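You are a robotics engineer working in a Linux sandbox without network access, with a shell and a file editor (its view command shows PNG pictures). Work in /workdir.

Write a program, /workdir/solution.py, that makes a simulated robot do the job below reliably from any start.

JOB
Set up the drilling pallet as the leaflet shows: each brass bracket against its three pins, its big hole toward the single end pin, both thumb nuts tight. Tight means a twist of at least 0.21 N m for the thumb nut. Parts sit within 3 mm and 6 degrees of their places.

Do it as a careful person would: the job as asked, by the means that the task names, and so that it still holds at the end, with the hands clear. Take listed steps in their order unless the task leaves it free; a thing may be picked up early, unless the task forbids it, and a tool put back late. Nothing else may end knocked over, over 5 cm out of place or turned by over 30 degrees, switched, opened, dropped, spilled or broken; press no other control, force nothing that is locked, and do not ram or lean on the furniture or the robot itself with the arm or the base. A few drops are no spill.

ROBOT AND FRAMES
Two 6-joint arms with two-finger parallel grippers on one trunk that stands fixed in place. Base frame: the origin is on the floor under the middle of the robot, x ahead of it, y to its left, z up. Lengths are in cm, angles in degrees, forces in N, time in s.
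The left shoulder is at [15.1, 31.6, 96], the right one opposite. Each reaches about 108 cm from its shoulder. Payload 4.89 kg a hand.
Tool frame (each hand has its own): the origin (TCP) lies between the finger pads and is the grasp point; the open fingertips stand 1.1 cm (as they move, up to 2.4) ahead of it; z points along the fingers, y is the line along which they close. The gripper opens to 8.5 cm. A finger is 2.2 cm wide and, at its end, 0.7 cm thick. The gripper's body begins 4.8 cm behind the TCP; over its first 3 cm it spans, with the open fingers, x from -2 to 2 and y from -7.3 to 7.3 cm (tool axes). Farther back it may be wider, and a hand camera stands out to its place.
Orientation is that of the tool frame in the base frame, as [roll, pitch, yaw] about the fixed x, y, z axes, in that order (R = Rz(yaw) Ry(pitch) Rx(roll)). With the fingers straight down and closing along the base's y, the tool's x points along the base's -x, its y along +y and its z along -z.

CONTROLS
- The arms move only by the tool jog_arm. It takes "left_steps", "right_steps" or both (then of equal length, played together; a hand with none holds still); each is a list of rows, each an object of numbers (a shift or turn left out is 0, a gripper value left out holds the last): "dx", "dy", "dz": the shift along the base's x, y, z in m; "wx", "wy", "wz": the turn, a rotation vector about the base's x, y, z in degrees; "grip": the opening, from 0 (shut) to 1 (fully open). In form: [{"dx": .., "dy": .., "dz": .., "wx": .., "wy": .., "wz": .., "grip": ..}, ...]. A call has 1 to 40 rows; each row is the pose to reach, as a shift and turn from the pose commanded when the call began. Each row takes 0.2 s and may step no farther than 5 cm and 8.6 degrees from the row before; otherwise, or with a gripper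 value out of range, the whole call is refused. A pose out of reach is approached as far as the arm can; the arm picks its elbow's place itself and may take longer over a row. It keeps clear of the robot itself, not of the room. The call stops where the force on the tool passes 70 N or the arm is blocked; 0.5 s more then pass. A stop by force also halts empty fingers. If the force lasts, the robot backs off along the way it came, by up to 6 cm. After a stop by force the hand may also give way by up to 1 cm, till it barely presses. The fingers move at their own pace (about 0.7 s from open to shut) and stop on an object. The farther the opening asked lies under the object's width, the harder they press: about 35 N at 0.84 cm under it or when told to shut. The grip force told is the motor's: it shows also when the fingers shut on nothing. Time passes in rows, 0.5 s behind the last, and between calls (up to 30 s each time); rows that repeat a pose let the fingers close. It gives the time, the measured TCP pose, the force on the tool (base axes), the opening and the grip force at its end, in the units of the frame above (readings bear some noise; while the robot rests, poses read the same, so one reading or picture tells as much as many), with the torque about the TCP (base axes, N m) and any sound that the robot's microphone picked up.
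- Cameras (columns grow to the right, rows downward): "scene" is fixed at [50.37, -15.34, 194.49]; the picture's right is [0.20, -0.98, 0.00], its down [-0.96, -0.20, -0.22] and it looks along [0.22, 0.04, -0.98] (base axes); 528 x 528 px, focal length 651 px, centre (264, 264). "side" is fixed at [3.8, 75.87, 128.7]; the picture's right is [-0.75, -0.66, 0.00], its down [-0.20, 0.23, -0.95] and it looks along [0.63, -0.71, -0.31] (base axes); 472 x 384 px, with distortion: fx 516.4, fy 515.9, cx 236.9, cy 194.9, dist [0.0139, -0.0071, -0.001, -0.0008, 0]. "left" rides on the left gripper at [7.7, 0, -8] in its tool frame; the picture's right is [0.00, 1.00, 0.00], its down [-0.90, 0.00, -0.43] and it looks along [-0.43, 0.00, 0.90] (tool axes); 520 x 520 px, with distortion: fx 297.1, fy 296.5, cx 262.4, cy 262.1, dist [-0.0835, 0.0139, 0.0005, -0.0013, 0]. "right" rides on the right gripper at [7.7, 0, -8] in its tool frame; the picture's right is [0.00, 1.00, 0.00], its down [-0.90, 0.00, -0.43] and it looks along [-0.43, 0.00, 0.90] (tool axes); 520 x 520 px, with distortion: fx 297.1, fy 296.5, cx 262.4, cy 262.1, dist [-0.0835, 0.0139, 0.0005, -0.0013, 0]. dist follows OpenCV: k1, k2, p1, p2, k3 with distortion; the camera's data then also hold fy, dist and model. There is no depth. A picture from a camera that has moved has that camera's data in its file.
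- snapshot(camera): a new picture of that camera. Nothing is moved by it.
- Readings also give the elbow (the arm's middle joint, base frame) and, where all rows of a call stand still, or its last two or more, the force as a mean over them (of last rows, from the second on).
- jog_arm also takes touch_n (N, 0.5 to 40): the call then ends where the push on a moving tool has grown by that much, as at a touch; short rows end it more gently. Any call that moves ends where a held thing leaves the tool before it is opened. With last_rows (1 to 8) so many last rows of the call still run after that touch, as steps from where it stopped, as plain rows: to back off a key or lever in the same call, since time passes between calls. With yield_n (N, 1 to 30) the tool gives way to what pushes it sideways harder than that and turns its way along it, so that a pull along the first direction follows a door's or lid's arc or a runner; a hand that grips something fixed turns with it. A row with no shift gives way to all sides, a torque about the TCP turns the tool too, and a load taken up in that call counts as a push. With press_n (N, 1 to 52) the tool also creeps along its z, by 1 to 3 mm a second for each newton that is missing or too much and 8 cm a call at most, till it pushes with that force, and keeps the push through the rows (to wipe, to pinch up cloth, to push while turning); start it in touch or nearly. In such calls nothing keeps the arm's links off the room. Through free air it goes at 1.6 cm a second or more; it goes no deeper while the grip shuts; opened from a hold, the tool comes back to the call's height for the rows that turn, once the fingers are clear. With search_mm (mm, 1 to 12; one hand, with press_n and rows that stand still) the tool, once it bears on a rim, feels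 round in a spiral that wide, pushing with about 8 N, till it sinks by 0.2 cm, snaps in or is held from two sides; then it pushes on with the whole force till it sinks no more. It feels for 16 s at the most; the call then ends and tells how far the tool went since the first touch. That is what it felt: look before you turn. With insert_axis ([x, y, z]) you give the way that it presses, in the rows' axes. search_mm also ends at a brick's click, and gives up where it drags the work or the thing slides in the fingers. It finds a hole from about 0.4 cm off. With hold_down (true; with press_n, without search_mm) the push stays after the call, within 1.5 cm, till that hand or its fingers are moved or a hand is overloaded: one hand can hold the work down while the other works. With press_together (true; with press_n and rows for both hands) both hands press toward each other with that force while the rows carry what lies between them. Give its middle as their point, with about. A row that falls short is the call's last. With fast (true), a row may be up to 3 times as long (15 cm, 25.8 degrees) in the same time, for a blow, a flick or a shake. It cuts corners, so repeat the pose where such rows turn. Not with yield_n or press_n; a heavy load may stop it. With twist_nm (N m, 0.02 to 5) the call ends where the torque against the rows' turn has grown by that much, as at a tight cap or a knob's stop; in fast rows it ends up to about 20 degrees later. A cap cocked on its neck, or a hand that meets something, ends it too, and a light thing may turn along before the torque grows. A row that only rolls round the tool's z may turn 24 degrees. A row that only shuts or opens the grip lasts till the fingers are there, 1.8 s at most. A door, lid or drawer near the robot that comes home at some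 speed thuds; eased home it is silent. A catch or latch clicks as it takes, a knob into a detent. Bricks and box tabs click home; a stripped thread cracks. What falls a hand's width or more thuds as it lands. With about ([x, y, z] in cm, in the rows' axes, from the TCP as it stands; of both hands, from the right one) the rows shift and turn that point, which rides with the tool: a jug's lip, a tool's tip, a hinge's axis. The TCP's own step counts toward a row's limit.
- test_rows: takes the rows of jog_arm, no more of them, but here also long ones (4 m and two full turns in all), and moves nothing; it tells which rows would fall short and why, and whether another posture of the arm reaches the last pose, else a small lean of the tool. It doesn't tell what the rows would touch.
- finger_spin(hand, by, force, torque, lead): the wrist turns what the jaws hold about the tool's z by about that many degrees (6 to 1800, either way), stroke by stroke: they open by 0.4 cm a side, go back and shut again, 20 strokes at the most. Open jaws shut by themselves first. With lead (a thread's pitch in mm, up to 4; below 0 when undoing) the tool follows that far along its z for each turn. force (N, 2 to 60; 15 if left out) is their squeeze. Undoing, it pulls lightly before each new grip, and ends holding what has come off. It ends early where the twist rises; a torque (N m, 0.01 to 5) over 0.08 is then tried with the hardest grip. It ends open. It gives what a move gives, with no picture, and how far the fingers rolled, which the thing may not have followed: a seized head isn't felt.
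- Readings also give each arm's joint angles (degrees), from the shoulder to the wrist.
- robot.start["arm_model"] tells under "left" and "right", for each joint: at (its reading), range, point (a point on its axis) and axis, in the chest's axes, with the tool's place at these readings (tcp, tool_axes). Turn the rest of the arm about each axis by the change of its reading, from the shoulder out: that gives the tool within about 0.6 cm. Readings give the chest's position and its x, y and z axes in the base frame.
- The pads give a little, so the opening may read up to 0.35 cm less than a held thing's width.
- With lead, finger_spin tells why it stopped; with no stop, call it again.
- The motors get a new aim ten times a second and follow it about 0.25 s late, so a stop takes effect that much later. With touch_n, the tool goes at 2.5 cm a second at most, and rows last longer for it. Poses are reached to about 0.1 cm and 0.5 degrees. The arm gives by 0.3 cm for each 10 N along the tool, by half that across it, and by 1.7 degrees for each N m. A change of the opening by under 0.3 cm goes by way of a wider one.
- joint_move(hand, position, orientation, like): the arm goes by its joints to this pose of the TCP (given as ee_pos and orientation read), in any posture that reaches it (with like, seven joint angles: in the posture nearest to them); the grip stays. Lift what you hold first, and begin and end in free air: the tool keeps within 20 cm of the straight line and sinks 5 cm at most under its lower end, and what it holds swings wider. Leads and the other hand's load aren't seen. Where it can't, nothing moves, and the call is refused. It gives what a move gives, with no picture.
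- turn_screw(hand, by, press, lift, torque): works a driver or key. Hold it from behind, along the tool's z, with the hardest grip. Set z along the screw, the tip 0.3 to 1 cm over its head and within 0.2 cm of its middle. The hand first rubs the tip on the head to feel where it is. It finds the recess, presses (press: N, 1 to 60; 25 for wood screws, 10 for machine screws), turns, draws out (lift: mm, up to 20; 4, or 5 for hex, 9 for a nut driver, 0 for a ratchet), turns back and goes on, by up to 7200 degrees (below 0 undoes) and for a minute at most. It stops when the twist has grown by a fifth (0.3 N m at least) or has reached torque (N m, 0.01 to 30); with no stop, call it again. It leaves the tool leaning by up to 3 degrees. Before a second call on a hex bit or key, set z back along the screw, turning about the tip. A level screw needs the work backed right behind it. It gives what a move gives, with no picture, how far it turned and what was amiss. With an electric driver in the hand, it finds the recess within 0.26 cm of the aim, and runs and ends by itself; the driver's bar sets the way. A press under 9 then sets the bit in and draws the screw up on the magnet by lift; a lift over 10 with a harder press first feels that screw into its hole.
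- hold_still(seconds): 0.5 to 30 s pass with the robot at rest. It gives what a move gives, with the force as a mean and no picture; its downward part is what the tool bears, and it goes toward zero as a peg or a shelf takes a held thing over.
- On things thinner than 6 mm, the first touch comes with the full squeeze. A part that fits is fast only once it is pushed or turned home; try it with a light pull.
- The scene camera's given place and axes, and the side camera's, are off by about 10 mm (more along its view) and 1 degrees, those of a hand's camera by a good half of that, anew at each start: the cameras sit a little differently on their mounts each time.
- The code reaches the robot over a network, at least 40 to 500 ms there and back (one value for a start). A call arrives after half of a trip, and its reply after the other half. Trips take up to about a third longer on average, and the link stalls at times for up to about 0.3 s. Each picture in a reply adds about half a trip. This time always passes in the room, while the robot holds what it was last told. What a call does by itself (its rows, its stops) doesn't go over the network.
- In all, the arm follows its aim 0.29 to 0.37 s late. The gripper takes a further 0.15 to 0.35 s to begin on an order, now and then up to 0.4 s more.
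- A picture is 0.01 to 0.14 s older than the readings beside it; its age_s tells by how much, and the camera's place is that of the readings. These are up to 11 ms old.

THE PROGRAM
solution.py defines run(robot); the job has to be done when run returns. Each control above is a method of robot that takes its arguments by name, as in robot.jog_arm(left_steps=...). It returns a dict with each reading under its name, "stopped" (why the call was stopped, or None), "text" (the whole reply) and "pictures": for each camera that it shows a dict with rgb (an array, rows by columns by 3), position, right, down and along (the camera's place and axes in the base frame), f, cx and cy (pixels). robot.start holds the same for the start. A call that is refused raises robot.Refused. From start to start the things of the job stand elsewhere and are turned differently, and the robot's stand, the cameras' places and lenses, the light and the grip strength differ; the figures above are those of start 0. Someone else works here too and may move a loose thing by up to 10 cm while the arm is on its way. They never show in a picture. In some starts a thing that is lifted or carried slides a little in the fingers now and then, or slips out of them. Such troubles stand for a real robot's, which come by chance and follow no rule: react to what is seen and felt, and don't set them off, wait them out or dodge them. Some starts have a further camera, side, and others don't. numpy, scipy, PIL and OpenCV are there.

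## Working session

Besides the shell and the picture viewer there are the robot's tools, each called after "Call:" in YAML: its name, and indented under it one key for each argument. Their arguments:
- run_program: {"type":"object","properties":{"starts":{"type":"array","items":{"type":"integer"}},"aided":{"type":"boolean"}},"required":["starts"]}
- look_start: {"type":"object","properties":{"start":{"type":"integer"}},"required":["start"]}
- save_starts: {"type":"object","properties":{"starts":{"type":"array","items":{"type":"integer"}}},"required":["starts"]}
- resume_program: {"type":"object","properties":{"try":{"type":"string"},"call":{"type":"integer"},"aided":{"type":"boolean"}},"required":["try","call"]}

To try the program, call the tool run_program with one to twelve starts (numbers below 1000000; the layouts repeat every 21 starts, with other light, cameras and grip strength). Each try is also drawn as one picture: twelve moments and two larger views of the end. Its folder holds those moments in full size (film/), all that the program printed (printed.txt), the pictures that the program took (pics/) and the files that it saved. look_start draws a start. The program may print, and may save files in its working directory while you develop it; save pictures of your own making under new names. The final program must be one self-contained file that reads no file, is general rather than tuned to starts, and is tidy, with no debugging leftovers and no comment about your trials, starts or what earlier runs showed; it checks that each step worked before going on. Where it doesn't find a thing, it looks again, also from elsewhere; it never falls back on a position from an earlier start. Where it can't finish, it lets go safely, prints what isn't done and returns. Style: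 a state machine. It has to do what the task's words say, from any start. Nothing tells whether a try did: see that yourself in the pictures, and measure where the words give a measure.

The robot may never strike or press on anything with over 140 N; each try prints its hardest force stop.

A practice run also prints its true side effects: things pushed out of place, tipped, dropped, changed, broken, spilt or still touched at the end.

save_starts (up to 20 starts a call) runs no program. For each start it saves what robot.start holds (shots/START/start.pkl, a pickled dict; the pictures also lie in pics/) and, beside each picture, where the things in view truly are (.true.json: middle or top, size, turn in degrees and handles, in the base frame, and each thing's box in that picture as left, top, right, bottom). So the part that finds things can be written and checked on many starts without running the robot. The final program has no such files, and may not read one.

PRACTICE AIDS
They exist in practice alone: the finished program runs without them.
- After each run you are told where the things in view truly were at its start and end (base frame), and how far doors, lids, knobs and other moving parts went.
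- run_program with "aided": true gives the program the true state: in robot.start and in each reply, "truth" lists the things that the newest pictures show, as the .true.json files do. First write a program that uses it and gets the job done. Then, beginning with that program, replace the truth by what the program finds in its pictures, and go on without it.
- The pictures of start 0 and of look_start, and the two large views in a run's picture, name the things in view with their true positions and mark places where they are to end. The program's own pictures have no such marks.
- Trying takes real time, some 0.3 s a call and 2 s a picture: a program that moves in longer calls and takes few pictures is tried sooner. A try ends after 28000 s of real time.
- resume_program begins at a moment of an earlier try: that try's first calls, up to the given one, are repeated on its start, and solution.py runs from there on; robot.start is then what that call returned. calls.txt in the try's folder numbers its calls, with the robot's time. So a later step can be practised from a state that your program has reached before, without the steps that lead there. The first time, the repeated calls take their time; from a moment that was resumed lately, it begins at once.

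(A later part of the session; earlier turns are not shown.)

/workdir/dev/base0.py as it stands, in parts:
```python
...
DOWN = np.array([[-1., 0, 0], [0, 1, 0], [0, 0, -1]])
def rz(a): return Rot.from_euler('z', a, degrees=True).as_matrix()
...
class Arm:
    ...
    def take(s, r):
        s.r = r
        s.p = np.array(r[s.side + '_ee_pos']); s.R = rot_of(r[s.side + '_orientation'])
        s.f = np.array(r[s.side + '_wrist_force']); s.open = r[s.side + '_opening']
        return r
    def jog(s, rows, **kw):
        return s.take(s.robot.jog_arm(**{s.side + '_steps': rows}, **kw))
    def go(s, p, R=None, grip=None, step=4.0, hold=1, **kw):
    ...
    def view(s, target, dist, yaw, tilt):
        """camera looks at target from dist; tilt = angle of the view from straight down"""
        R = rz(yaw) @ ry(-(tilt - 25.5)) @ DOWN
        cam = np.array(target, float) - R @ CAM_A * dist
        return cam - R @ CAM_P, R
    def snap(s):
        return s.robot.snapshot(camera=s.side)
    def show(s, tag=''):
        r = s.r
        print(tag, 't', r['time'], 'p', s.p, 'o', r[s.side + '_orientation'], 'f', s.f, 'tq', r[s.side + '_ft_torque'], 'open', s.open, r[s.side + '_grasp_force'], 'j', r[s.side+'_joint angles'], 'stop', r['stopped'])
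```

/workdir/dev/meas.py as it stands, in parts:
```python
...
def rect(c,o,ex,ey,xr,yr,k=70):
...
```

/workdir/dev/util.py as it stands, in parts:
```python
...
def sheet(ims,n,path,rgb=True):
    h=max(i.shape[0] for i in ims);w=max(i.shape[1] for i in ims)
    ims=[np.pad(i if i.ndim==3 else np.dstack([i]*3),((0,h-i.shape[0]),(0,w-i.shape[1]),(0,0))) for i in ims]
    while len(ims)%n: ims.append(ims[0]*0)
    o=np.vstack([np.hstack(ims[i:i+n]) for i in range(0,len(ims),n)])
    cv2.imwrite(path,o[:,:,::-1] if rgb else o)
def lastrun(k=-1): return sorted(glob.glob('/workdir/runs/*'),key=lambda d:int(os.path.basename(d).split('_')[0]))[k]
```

View /workdir/v/a.png

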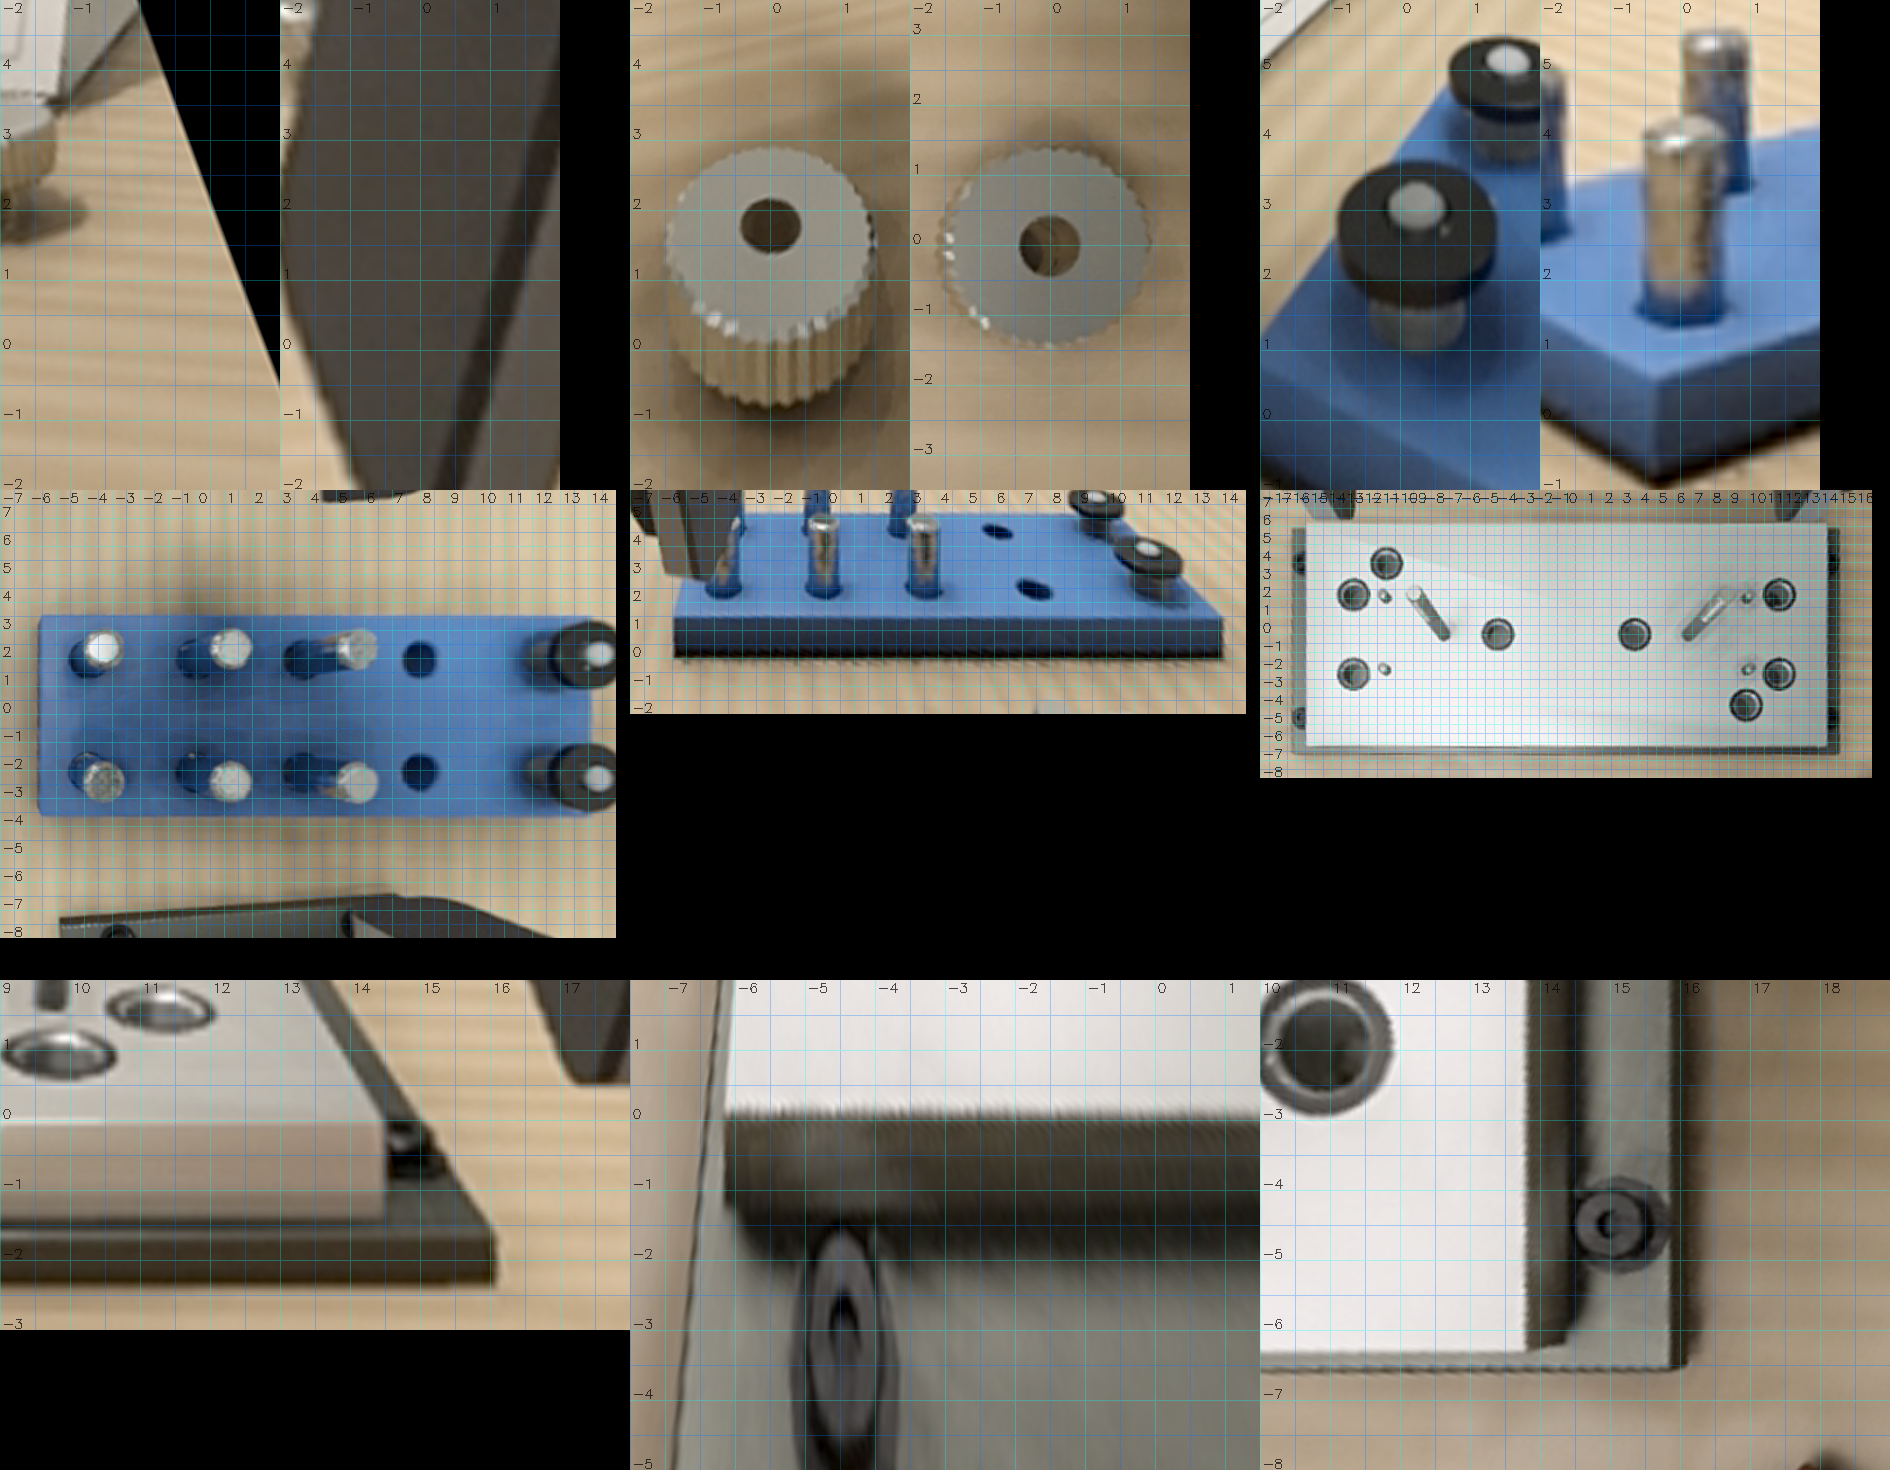

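```bash
cd /workdir; cat > dev/e3.py <<'EOF'
def run(robot):
    log = []
    a = Arm(robot, 'right'); b = Arm(robot, 'left')
    p, R = b.view([55, -12, 98], 24, -90, 90)
    b.go(p, R, hold=3); b.show()
    a.take(b.r)
    for yaw, g in ((-90, 1), (-90, .27), (0, .27), (90, .6)):
        a.go([55, -12, 93], rz(yaw) @ DOWN, grip=g, hold=6); a.show(g)
        log.append((a.r, b.snap()['pictures']['left'], a.snap()['pictures']['right']))
    pickle.dump(log, open('log.pkl', 'wb'))
    b.take(a.r); b.go([50, 50, 108], DOWN); a.take(b.r)
    def sh(tag): print(tag, a.r['time'], a.p, a.r['right_orientation'], a.f, a.r['right_ft_torque'], a.open, a.r['right_grasp_force'], a.r['stopped'])
    T = np.array([79.2, .2, 84])
    a.go([75, 0, 92], DOWN, grip=.3)
    for i in range(4): a.go(T, DOWN); sh('conv')
    for d in (.02, .02, .02, -.02, -.02, -.02, -.05, .05, .1, -.1): a.jog([{'dx': d / 100, 'dy': d / 100}]); sh(d)
    r = a.jog([{}] * 5); print(r['text'])
    for g in (0, .1, .2, .3, .28, .5, .75): a.jog([{'grip': g}]); sh(g)
    a.go([72, -4, 86], DOWN, grip=.2); a.go([72, -4, 78], DOWN); sh('above')
    r = a.jog([{'dz': -.002 * i} for i in range(1, 12)], touch_n=3); sh('touch'); print(r['text'], r.keys())
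    a.jog([{}] * 5); sh('still')
    for i in range(4): a.jog([{'dz': .0005}] * 4); sh('up')
    a.go([72, -4, 77.2], DOWN); sh('above')
    r = a.jog([{'dz': -.0005 * i} for i in range(1, 30)], touch_n=2); sh('touch')
    a.jog([{}] * 5); sh('still')
    a.go([72, -4, 90], DOWN)
EOF
cat dev/base0.py dev/e3.py > solution.py
```

```text
(no output)
```

Call:
run_program:
  starts: [15]

```text
start 15: the program ran to its end; ended at 81 s after 49 calls; force stops 0; side effects: none; picture: runs/006_start15/film.png
truly, at the start (base frame, cm): locating pin middle [79.5, 4.2, 76.3], turned -94.0 degrees; locating pin middle [83.3, 3.9, 76.3], turned -94.0 degrees; locating pin middle [87.1, 3.6, 76.3], turned -94.0 degrees; heel post middle [72.4, -17.5, 77.1], turned -152.0 degrees; rest block middle [71.6, 11.5, 74.6], turned -87.0 degrees; brass bracket middle [65.2, -20.3, 75.8], turned -123.0 degrees; strap clamp middle [76.8, -51.8, 74.6], turned -41.0 degrees; thick washer middle [95.6, 3.0, 76.8], turned -94.0 degrees; locating pin middle [79.2, 0.2, 76.3], turned -94.0 degrees; locating pin middle [83.0, -0.1, 76.3], turned -94.0 degrees; locating pin middle [86.8, -0.4, 76.3], turned -94.0 degrees; heel post middle [66.9, -10.1, 77.1], turned 0.0 degrees; rest block middle [66.6, 4.6, 74.6], turned -109.0 degrees; brass bracket middle [68.1, -30.1, 75.8], turned -57.0 degrees; strap clamp middle [72.5, -37.8, 74.6], turned -35.0 degrees; thick washer middle [95.3, -1.0, 76.8], turned -94.0 degrees
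truly, at the end (base frame, cm): locating pin middle [79.5, 4.2, 76.3], turned -94.0 degrees; locating pin middle [83.3, 3.9, 76.3], turned -94.0 degrees; locating pin middle [87.1, 3.6, 76.3], turned -94.0 degrees; heel post middle [72.4, -17.5, 77.1], turned -152.0 degrees; rest block middle [71.6, 11.5, 74.6], turned -87.0 degrees; brass bracket middle [65.2, -20.3, 75.8], turned -123.0 degrees; strap clamp middle [76.8, -51.8, 74.6], turned -41.0 degrees; thick washer middle [95.6, 3.0, 76.8], turned -94.0 degrees; locating pin middle [79.2, 0.2, 76.3], turned -94.0 degrees; locating pin middle [83.0, -0.1, 76.3], turned -94.0 degrees; locating pin middle [86.8, -0.4, 76.3], turned -94.0 degrees; heel post middle [66.9, -10.1, 77.1], turned 0.0 degrees; rest block middle [66.6, 4.6, 74.6], turned -109.0 degrees; brass bracket middle [68.1, -30.1, 75.8], turned -57.0 degrees; strap clamp middle [72.5, -37.8, 74.6], turned -35.0 degrees; thick washer middle [95.3, -1.0, 76.8], turned -94.0 degrees
topped in row 10 (right hand): the force on the tool changed by as much as was asked; the commanded pose now lies on the row's line, as far along as the tool got
time: 63.1
left_ee_pos: [49.91, 49.96, 108.0]
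left_orientation: [-179.7, 0.0, 179.7]
left_wrist_force: [0.3, 0.3, 0.3]
left_ft_torque: [0.04, -0.02, 0.0]
left_opening: 8.51
left_grasp_force: 0.2
left_joint angles: [-27.9, -8.4, 0.0, 106.9, 98.4, 89.7, -28.2]
left_elbow: [0.81, 38.44, 137.69]
right_ee_pos: [71.97, -3.95, 76.42]
right_orientation: [-180.0, 0.0, -179.7]
right_wrist_force: [0.6, -0.1, 0.9]
right_ft_torque: [0.0, 0.01, 0.01]
right_opening: 1.69
right_grasp_force: 0.0
right_joint angles: [19.8, 50.5, 0.0, 74.4, 124.9, 90.0, 19.5]
right_elbow: [36.58, -30.53, 123.05]
right joints allow a turn about the tool's z of: [150.0, -190.0]
chest position: [0.0, -0.0, 95.98]
chest axes: [[1.0, 0.0, 0.0], [0.0, 1.0, 0.0], [0.0, 0.0, 1.0]]
stopped in row 10 (right hand): the force on the tool changed by as much as was asked; the commanded pose now lies on the row's line, as far along as the tool got dict_keys(['stopped', 'text', 'time', 'left_ee_pos', 'left_orientation', 'left_wrist_force', 'left_ft_torque', 'left_opening', 'left_grasp_force', 'left_joint angles', 'left_elbow', 'right_ee_pos', 'right_orientation', 'right_wrist_force', 'right_ft_torque', 'right_opening', 'right_grasp_force', 'right_joint angles', 'right_elbow', "right joints allow a turn about the tool's z of", 'chest position', 'chest axes', 'stopped in row 10 (right hand)', 'pictures'])
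still 64.9 [71.96 -3.94 76.42] [-180.0, 0.0, -179.7] [-0.2  0.9 -0.4] [-0.01, 0.0, -0.02] 1.69 0.1 None
up 66.6 [71.96 -3.94 76.42] [-180.0, 0.0, -179.7] [0.  0.1 0.5] [0.0, 0.01, 0.03] 1.69 0.0 None
up 68.2 [72.02 -3.92 76.5 ] [-180.0, 0.0, -179.7] [-0.4  0.1 -0.6] [-0.03, 0.0, 0.0] 1.69 0.1 None
up 69.8 [72.03 -3.92 76.5 ] [-180.0, 0.0, -179.7] [ 0.4 -0.4 -0.2] [-0.01, 0.01, -0.02] 1.69 0.1 None
up 71.5 [72.03 -3.95 76.59] [-180.0, 0.0, -179.7] [ 0.  -0.5 -0.5] [0.01, -0.01, 0.01] 1.69 0.1 None
above 72.7 [72.03 -3.95 77.22] [180.0, 0.0, 179.8] [-0.5 -0.3  0.9] [-0.01, 0.01, 0.0] 1.69 0.1 None
touch 77.2 [72.01 -4.   76.41] [180.0, 0.0, 179.8] [0.  0.2 0.1] [0.01, 0.01, -0.02] 1.69 0.1 stopped in row 19 (right hand): the force on the tool changed by as much as was asked; the commanded pose now lies on the row's line, as far along as the tool got
still 79.0 [72.01 -4.   76.41] [180.0, 0.0, 179.8] [-0.1 -0.2  0. ] [-0.02, 0.02, -0.04] 1.69 0.1 None
```

```bash
cd /workdir; grep -v "^left\|^chest\|^right_[eoj]" runs/006*/printed.txt | cut -c1-260 | head -34; python3 - <<'EOF'
import sys; sys.path.insert(0,'/workdir/dev')
from meas import *
from scipy.spatial.transform import Rotation as Rot
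log=pickle.load(open(lastrun()+'/log.pkl','rb'))
def cam(p,d):
    d=np.array(d);Rc=np.array([p['right'],p['down'],p['along']]).T
    c=dict(p);c['position']=p['position']+Rc@d[:3]
    Rc=Rc@Rot.from_rotvec(d[3:6],degrees=True).as_matrix();c['right'],c['down'],c['along']=Rc.T
    return c
ims=[]
for i,(r,pl,pr) in enumerate(log[:3]):
    c=cam(pl,[0.078, -0.063, -0.703,  0.189, -0.157,  0.104]);R=Rot.from_euler('xyz',r['right_orientation'],degrees=True).as_matrix()
    if i<2: ims.append(rect(c,r['right_ee_pos']+R[:,0]*1.1,R[:,1],-R[:,2],(-9,9),(-3,16),50))
    else: ims.append(rect(c,r['right_ee_pos'],R[:,0],-R[:,2],(-7,12),(-3,16),50))
ims.append(cv2.resize(log[1][2]['rgb'],(900,900)))
sheet(ims,2,'/workdir/v/a.png')
EOF
```

```text
 t 4.2 p [ 55.02   1.5  101.5 ] o [-179.9, 64.6, 90.3] f [-0.6  0.1  0. ] tq [-0.01, 0.0, 0.01] open 8.51 0.1 j [6.0, 17.0, 0.0, 116.5, 146.5, 26.1, -75.6] stop None
1 t 8.7 p [ 54.9  -12.03  92.97] o [-179.8, 0.1, 90.1] f [0.1 0.4 0.3] tq [-0.01, -0.02, 0.0] open 8.5 0.0 j [18.0, 16.3, 0.0, 103.7, 119.7, 90.1, 107.9] stop None
0.27 t 11.4 p [ 55.06 -12.02  93.03] o [179.7, 0.1, 90.1] f [-0.6  0.1 -0.2] tq [0.01, -0.02, -0.02] open 2.3 0.0 j [18.0, 16.2, 0.0, 103.8, 120.2, 90.2, 108.0] stop None
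0.27 t 16.3 p [ 55.02 -11.94  92.96] o [179.9, 0.0, 179.5] f [ 0.5 -0.2  0. ] tq [0.01, 0.03, 0.0] open 2.3 0.1 j [18.0, 16.4, 0.0, 103.7, 120.0, 89.9, 18.5] stop None
0.6 t 21.2 p [ 55.03 -11.96  93.02] o [-179.9, -0.1, -89.7] f [ 0.6  0.5 -0.2] tq [-0.02, -0.03, -0.02] open 5.07 0.0 j [18.1, 16.3, 0.0, 103.7, 120.0, 90.1, -72.2] stop None
conv 30.6 [79.22  0.19 84.09] [-180.0, 0.2, 179.7] [ 0.  -0.8  0.3] [-0.01, -0.02, 0.0] 2.55 0.0 None
conv 31.9 [79.26  0.17 83.96] [180.0, 0.2, -179.8] [-0.5  0.1 -0.1] [0.0, -0.01, -0.01] 2.55 0.1 None
conv 33.1 [79.14  0.25 84.06] [180.0, -0.3, -179.8] [ 0.5 -0.6  0.2] [-0.01, 0.0, 0.04] 2.55 0.1 None
conv 34.4 [79.22  0.2  84.01] [-180.0, 0.0, 179.8] [ 0.6 -0.1  0.5] [0.01, -0.02, -0.04] 2.55 0.0 None
0.02 35.4 [79.22  0.2  84.01] [-180.0, 0.0, 179.8] [ 0.1 -0.1  0.4] [-0.01, -0.01, 0.01] 2.55 0.1 None
0.02 36.5 [79.22  0.2  84.01] [-180.0, 0.0, 179.8] [-0.2 -0.1 -0.8] [0.02, -0.03, 0.03] 2.55 0.1 None
0.02 37.5 [79.22  0.32 83.92] [-180.0, 0.0, 179.8] [ 0.   0.2 -0.8] [0.0, 0.02, -0.01] 2.55 0.0 None
-0.02 38.5 [79.23  0.32 83.92] [-180.0, 0.0, 179.8] [-0.8  0.5 -0.6] [0.01, -0.01, 0.0] 2.55 0.0 None
-0.02 39.6 [79.23  0.31 83.92] [-180.0, 0.0, 179.8] [0.  0.  0.2] [0.01, -0.01, -0.01] 2.55 0.1 None
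-0.02 40.6 [79.23  0.32 83.92] [-180.0, 0.0, 179.8] [-0.8 -0.3  0.8] [-0.01, 0.0, 0.0] 2.55 0.0 None
-0.05 41.7 [79.13  0.19 83.91] [-180.0, 0.0, 179.8] [-0.2 -0.4  1.1] [-0.01, 0.05, -0.01] 2.55 0.0 None
0.05 42.7 [79.15  0.28 83.89] [-180.0, 0.0, 179.8] [0.  0.7 0.5] [0.02, 0.01, -0.01] 2.55 0.0 None
0.1 43.7 [79.26  0.41 83.89] [-180.0, 0.0, 179.8] [0.2 0.1 0. ] [-0.01, 0.0, -0.02] 2.55 0.1 None
-0.1 44.8 [79.24  0.32 83.91] [-180.0, 0.0, 179.8] [-0.7 -0.1  0.1] [-0.01, 0.02, -0.01] 2.55 0.0 None
time: 46.6
right_wrist_force: [1.1, -0.8, -0.3]
right_mean force: [0.07, 0.1, 0.01]
right_ft_torque: [0.01, 0.01, -0.01]
right_grasp_force: 0.1
right joints allow a turn about the tool's z of: [150.0, -190.0]
0 48.3 [79.24  0.32 83.9 ] [-180.0, 0.0, 179.8] [-0.1  0.5  0.1] [-0.05, 0.05, 0.04] 0.0 34.6 None
0.1 49.7 [79.24  0.32 83.9 ] [-180.0, 0.0, 179.8] [ 0.5 -0.6 -0.4] [-0.01, -0.03, 0.0] 0.83 0.1 None
0.2 51.1 [79.24  0.32 83.9 ] [-180.0, 0.0, 179.8] [ 0.4 -0.2  0.5] [0.01, -0.02, -0.02] 1.68 0.0 None
0.3 52.4 [79.24  0.32 83.9 ] [-180.0, 0.0, 179.8] [ 0.3 -0.1  0. ] [-0.01, 0.01, -0.03] 2.62 0.0 None
0.28 54.2 [79.24  0.32 83.9 ] [-180.0, 0.0, 179.8] [ 0.6  0.6 -1.2] [0.02, 0.0, 0.0] 2.42 0.1 None
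0.5 55.6 [79.24  0.32 83.9 ] [-180.0, 0.0, 179.8] [-0.7 -0.3  1.3] [-0.01, 0.0, 0.03] 4.34 0.1 None
0.75 57.1 [79.24  0.32 83.9 ] [-180.0, 0.0, 179.8] [ 0.2  0.7 -0.7] [0.01, 0.0, -0.03] 6.4 0.1 None
above 60.3 [71.97 -3.9  78.01] [180.0, 0.0, -179.6] [0.6 0.  0. ] [0.01, 0.01, 0.02] 1.69 0.0 None
touch 63.1 [71.97 -3.95 76.42] [-180.0, 0.0, -179.7] [ 0.6 -0.1  0.9] [0.0, 0.01, 0.01] 1.69 0.0 stopped in row 10 (right hand): the force on the tool changed by as much as was asked; the commanded pose now lies on the row's line, as far along as the tool got
```

View /workdir/v/a.png

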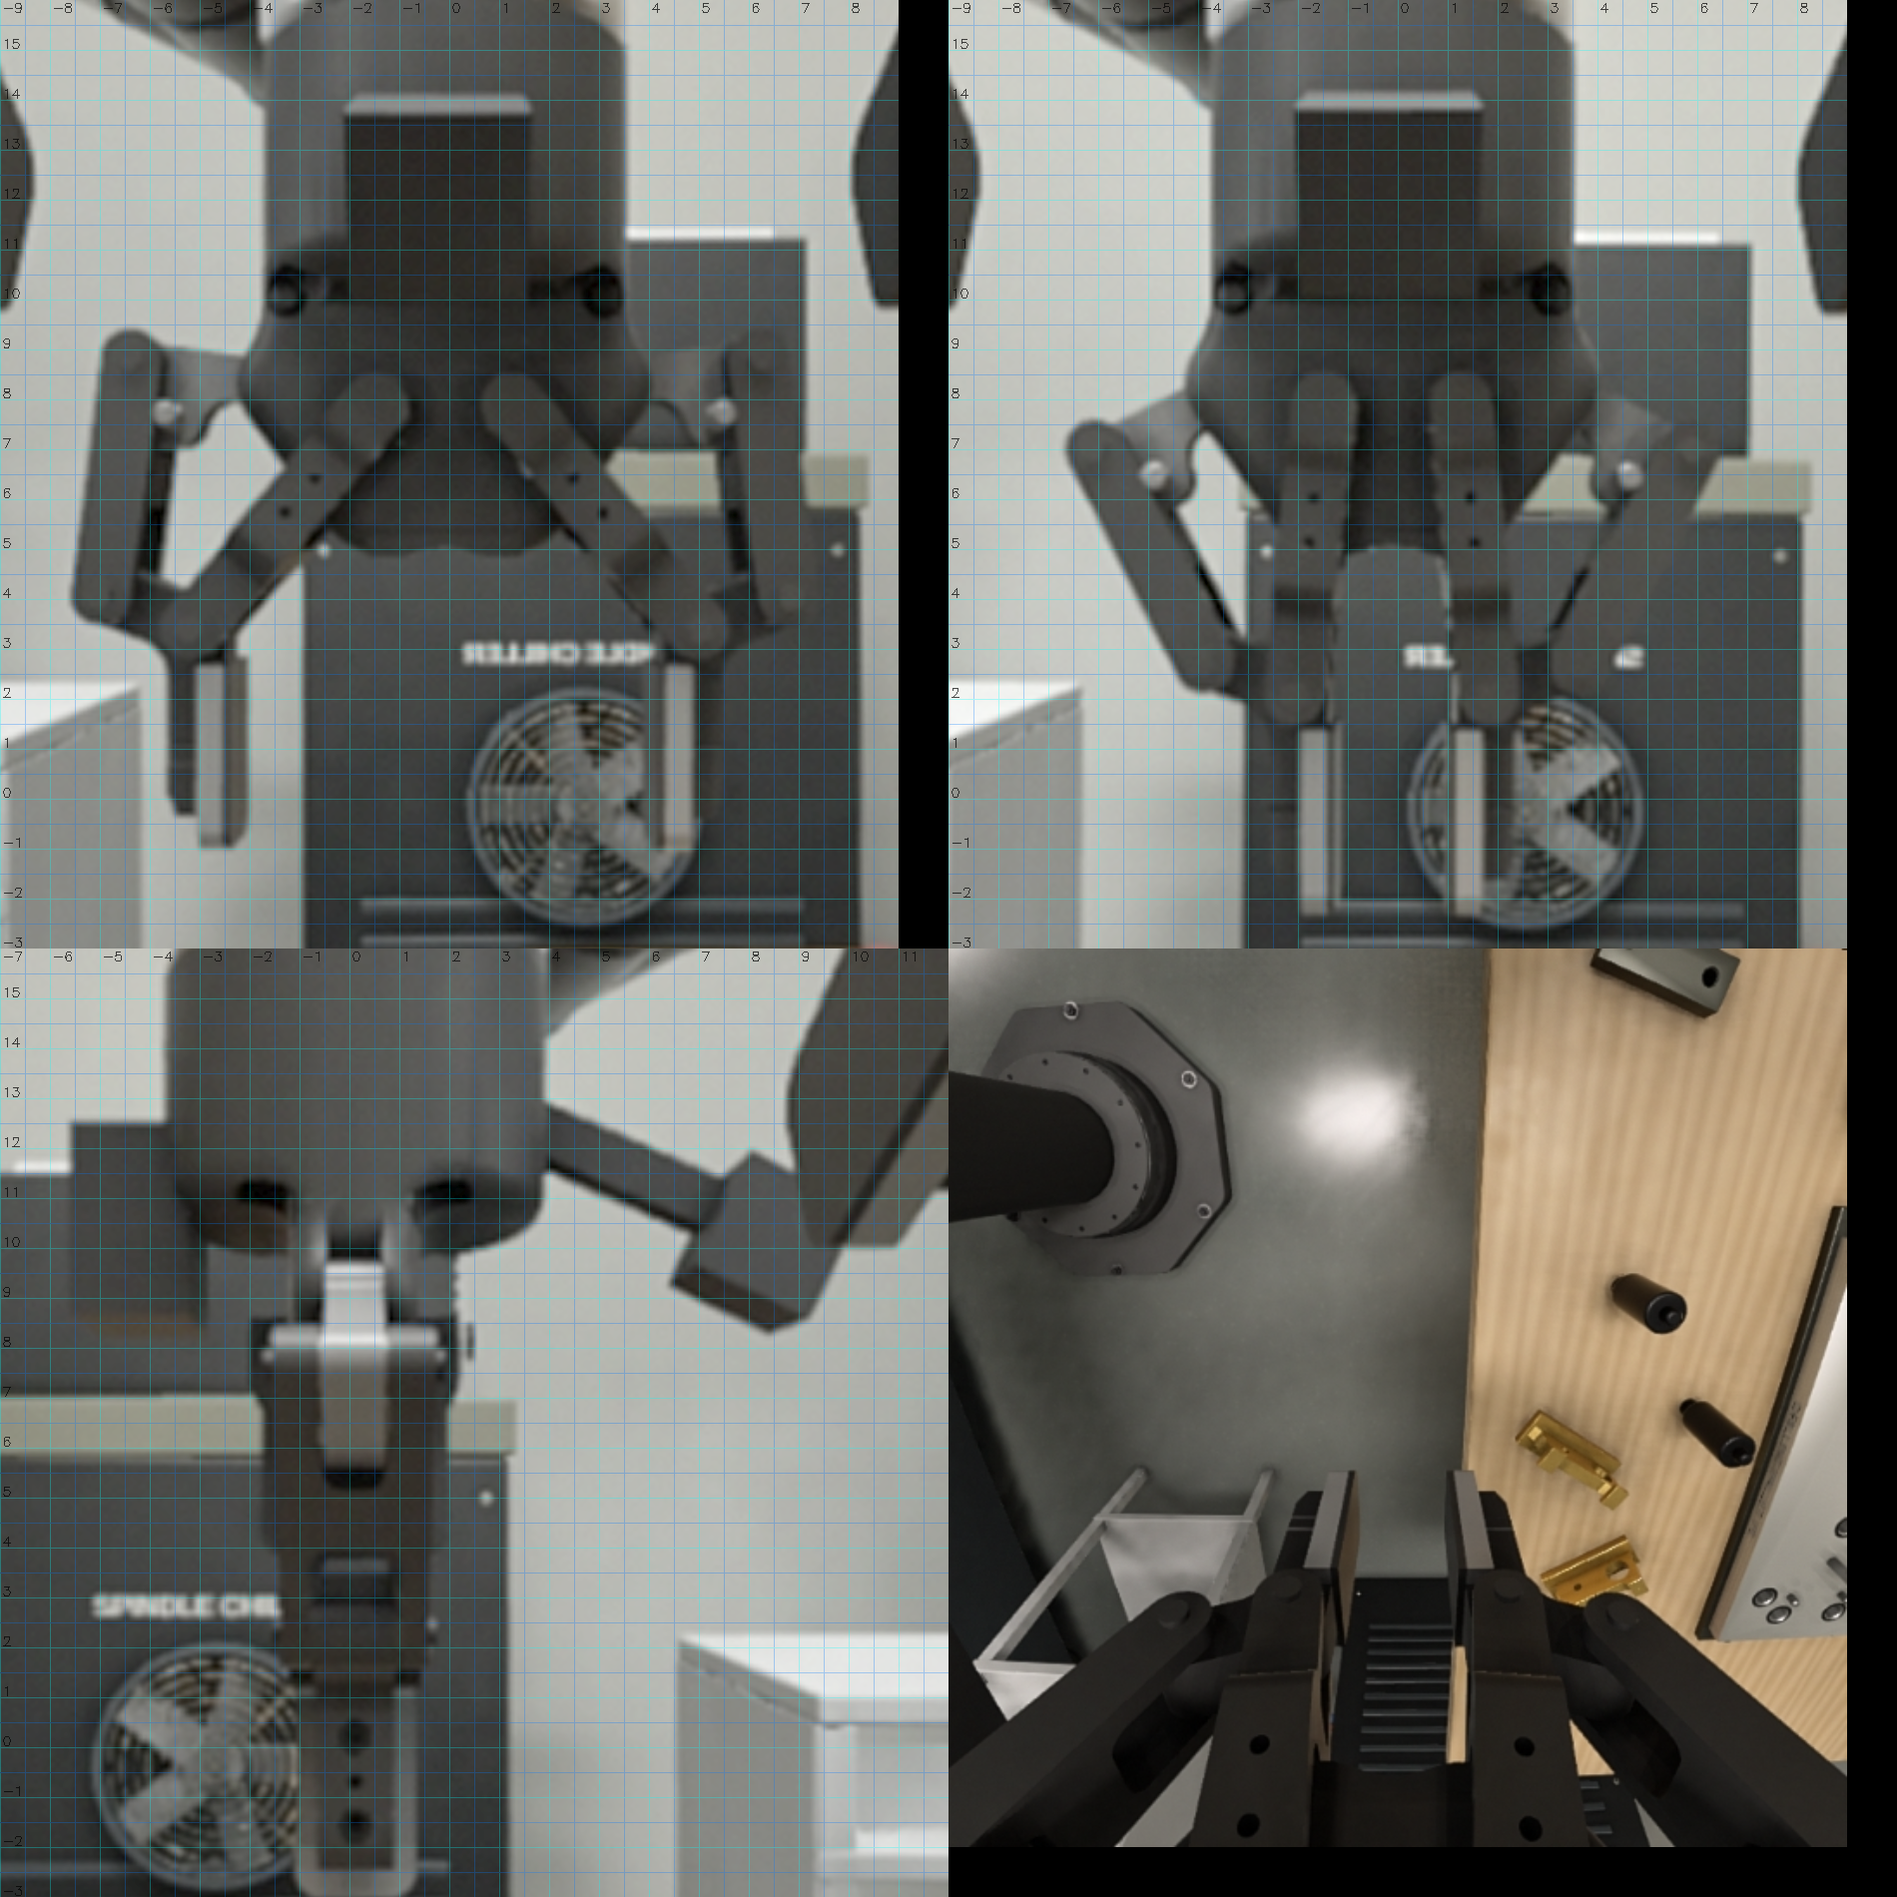

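```bash
cd /workdir; cat > dev/e4.py <<'EOF'
def run(robot):
    a = Arm(robot, 'right'); b = Arm(robot, 'left')
    b.go([50, 50, 108], DOWN); a.take(b.r)
    def sh(tag): print(tag, a.r['time'], a.p, a.r['right_orientation'], a.r.get('right_mean force', a.f), a.r['right_ft_torque'], a.open, a.r['right_grasp_force'], (a.r['stopped'] or '')[:60])
    a.go([72, -4, 88], DOWN, grip=.3, hold=3)
    c = a.p.copy()
    for d in [(0,0,-.3)]*6 + [(0,0,.3)]*6 + [(0,0,-1.5),(0,0,1.5)]*3 + [(0,0,-.1)]*8 + [(.1,0,0)]*4 + [(-.1,0,0)]*4 + [(0,0,-5),(0,0,5)]*3:
        c = c + d
        a.jog([dict(dx=d[0]/100, dy=d[1]/100, dz=d[2]/100)]); print(d, (a.p - c).round(2), a.r['right_orientation'])
    P0 = np.array([84.49, -21.55, 76.2])
    def P(x, y, z=0): return P0 + [y, -x, z]
    def pin(src, dst, off):
        a.go([a.p[0], a.p[1], 90]); a.go([*src, 90], DOWN, grip=.25); a.go([*src, 82], DOWN); a.go([*src, 79.2], DOWN); sh('at')
        a.jog([{'grip': 0}]); sh('shut')
        rel = a.p - [*src, 74.4]
        a.go(a.p + [0, 0, 11]); a.go([*dst[:2], 90]); a.go(dst + rel + [off[0], off[1], .5]); sh('over'); print('   off', a.p - rel - dst)
        for k in range(3):
            a.jog([{'dz': -.002 * i} for i in range(1, 13)], touch_n=6); sh('touch'); print('   off', a.p - rel - dst)
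        r = a.jog([{}] * 10, press_n=8); sh('press'); print('   off', a.p - rel - dst)
        if (a.p - rel - dst)[2] > -.5:
            r = a.jog([{}] * 3, press_n=8, search_mm=5); sh('search'); print('   off', a.p - rel - dst, r['text'][:300], r.keys())
        a.jog([{'grip': .22}]); sh('open')
        a.go(a.p + [0, 0, 6])
    pin([79.22, .18], P(11.825, 2.2), (0, 0))
    pin([83.0, -.1], P(11.825, -2.2), (0, .15))
    pin([86.8, -.38], P(-11.825, -2.2), (.15, 0))
    pin([79.5, 4.17], P(-11.825, 2.2), (0, .3))
    a.go([a.p[0], a.p[1], 92]); a.snap()
EOF
cat dev/base0.py dev/e4.py > solution.py
```

```text
(no output)
```

Call:
run_program:
  starts: [15]
  aided: true

```text
start 15: the program ran to its end; ended at 160 s after 101 calls; force stops 0; side effects: none; picture: runs/007_start15/film.png
truly, at the start (base frame, cm): locating pin middle [79.5, 4.2, 76.3], turned -94.0 degrees; locating pin middle [83.3, 3.9, 76.3], turned -94.0 degrees; locating pin middle [87.1, 3.6, 76.3], turned -94.0 degrees; heel post middle [72.4, -17.5, 77.1], turned -152.0 degrees; rest block middle [71.6, 11.5, 74.6], turned -87.0 degrees; brass bracket middle [65.2, -20.3, 75.8], turned -123.0 degrees; strap clamp middle [76.8, -51.8, 74.6], turned -41.0 degrees; thick washer middle [95.6, 3.0, 76.8], turned -94.0 degrees; locating pin middle [79.2, 0.2, 76.3], turned -94.0 degrees; locating pin middle [83.0, -0.1, 76.3], turned -94.0 degrees; locating pin middle [86.8, -0.4, 76.3], turned -94.0 degrees; heel post middle [66.9, -10.1, 77.1], turned 0.0 degrees; rest block middle [66.6, 4.6, 74.6], turned -109.0 degrees; brass bracket middle [68.1, -30.1, 75.8], turned -57.0 degrees; strap clamp middle [72.5, -37.8, 74.6], turned -35.0 degrees; thick washer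 middle [95.3, -1.0, 76.8], turned -94.0 degrees
truly, at the end (base frame, cm): locating pin middle [86.7, -9.7, 76.7], turned -96.0 degrees; locating pin middle [83.3, 3.9, 76.3], turned -94.0 degrees; locating pin middle [87.1, 3.6, 76.3], turned -94.0 degrees; heel post middle [72.4, -17.5, 77.1], turned -152.0 degrees; rest block middle [71.6, 11.5, 74.6], turned -87.0 degrees; brass bracket middle [65.2, -20.3, 75.8], turned -123.0 degrees; strap clamp middle [76.8, -51.8, 74.6], turned -41.0 degrees; thick washer middle [95.6, 3.0, 76.8], turned -94.0 degrees; locating pin middle [86.7, -33.4, 76.7], turned -94.0 degrees; locating pin middle [82.9, -4.6, 75.1], turned 124.0 degrees; locating pin middle [82.3, -9.7, 76.7], turned -98.0 degrees; heel post middle [66.9, -10.1, 77.1], turned 0.0 degrees; rest block middle [66.6, 4.6, 74.6], turned -109.0 degrees; brass bracket middle [68.1, -30.1, 75.8], turned -57.0 degrees; strap clamp middle [72.5, -37.8, 74.6], turned -35.0 degrees; thick washer middle [95.3, -1.0, 76.8], turned -94.0 degrees
 hand): the force on the tool changed
   off [ 0.19   0.065 -0.14 ]
press 124.3 [82.43 -9.67 80.38] [-179.7, 0.0, -179.6] [-3.63, -0.56, 5.52] [0.0, 0.1, -0.02] 1.19 43.1 
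   off [ 0.14   0.055 -0.67 ]
open 125.8 [82.54 -9.68 80.38] [-179.7, -0.1, -179.6] [-0.94, -0.03, 0.22] [0.01, 0.03, -0.04] 1.84 0.0 
at 133.2 [79.54  4.21 79.25] [-179.6, -0.1, 179.9] [ 0.1 -0.5  0.4] [0.0, -0.03, 0.0] 2.1 0.1 
shut 134.6 [79.55  4.22 79.26] [-179.7, -0.1, 179.9] [0.02, 0.02, 0.07] [0.02, 0.0, -0.01] 1.22 43.2 
over 139.8 [86.63 -9.32 81.43] [-180.0, -0.1, -180.0] [ 0.7  0.  -0.5] [0.02, -0.01, 0.01] 1.22 43.4 
   off [-0.11   0.355  0.37 ]
touch 141.5 [86.61 -9.31 81.05] [-180.0, 0.0, -180.0] [ 0.6 -0.1  0. ] [0.01, 0.0, -0.01] 1.22 42.9 stopped in row 5 (right hand): the force on the tool changed
   off [-0.13   0.365 -0.01 ]
touch 142.9 [86.61 -9.31 81.05] [-180.0, 0.0, -180.0] [ 0.7 -0.3  1.3] [0.04, -0.01, 0.02] 1.22 43.0 stopped in row 4 (right hand): the force on the tool changed
   off [-0.13   0.365 -0.01 ]
touch 144.3 [86.62 -9.28 81.05] [-180.0, 0.0, -180.0] [ 0.5 -0.2  1. ] [0.0, -0.02, 0.01] 1.22 42.8 stopped in row 4 (right hand): the force on the tool changed
   off [-0.12   0.395 -0.01 ]
press 147.2 [86.72 -9.26 81.04] [-180.0, 0.0, -180.0] [-1.57, -0.73, 7.14] [0.0, 0.07, 0.04] 1.22 42.6 
   off [-0.02   0.415 -0.02 ]
search 154.4 [86.63 -9.71 79.64] [179.9, 1.3, 179.9] [-0.14, -0.13, 6.59] [-0.01, -0.04, 0.02] 1.22 43.3 stopped in row 3 (right hand): it sank and bears again, or i
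   off [-0.11  -0.035 -1.42 ] time: 154.4
left_ee_pos: [50.06, 50.04, 107.85]
left_orientation: [180.0, 0.0, 180.0]
left_wrist_force: [-0.3, 0.9, -1.4]
left_mean force: [-0.05, 0.04, 0.1]
left_ft_torque: [0.01, -0.02, -0.01]
left_opening: 8.51
left_grasp_force: 0.0
left_joint angles: [-27.8, -8.1, 0.0, 106.9, 98.8, 90.0, -27.8]
 dict_keys(['stopped', 'text', 'time', 'left_ee_pos', 'left_orientation', 'left_wrist_force', 'left_mean force', 'left_ft_torque', 'left_opening', 'left_grasp_force', 'left_joint angles', 'left_elbow', 'right_ee_pos', 'right_orientation', 'right_wrist_force', 'right_mean force', 'right_ft_torque', 'right_opening', 'right_grasp_force', 'right_joint angles', 'right_elbow', "right joints allow a turn about the tool's z of", 'the right tool went since the first touch', 'chest position', 'chest axes', 'stopped in row 3 (right hand)', 'truth', 'pictures'])
open 156.4 [86.63 -9.71 79.64] [-180.0, 1.3, 179.9] [0.15, -0.06, 0.37] [-0.03, -0.01, 0.01] 1.85 0.0
```

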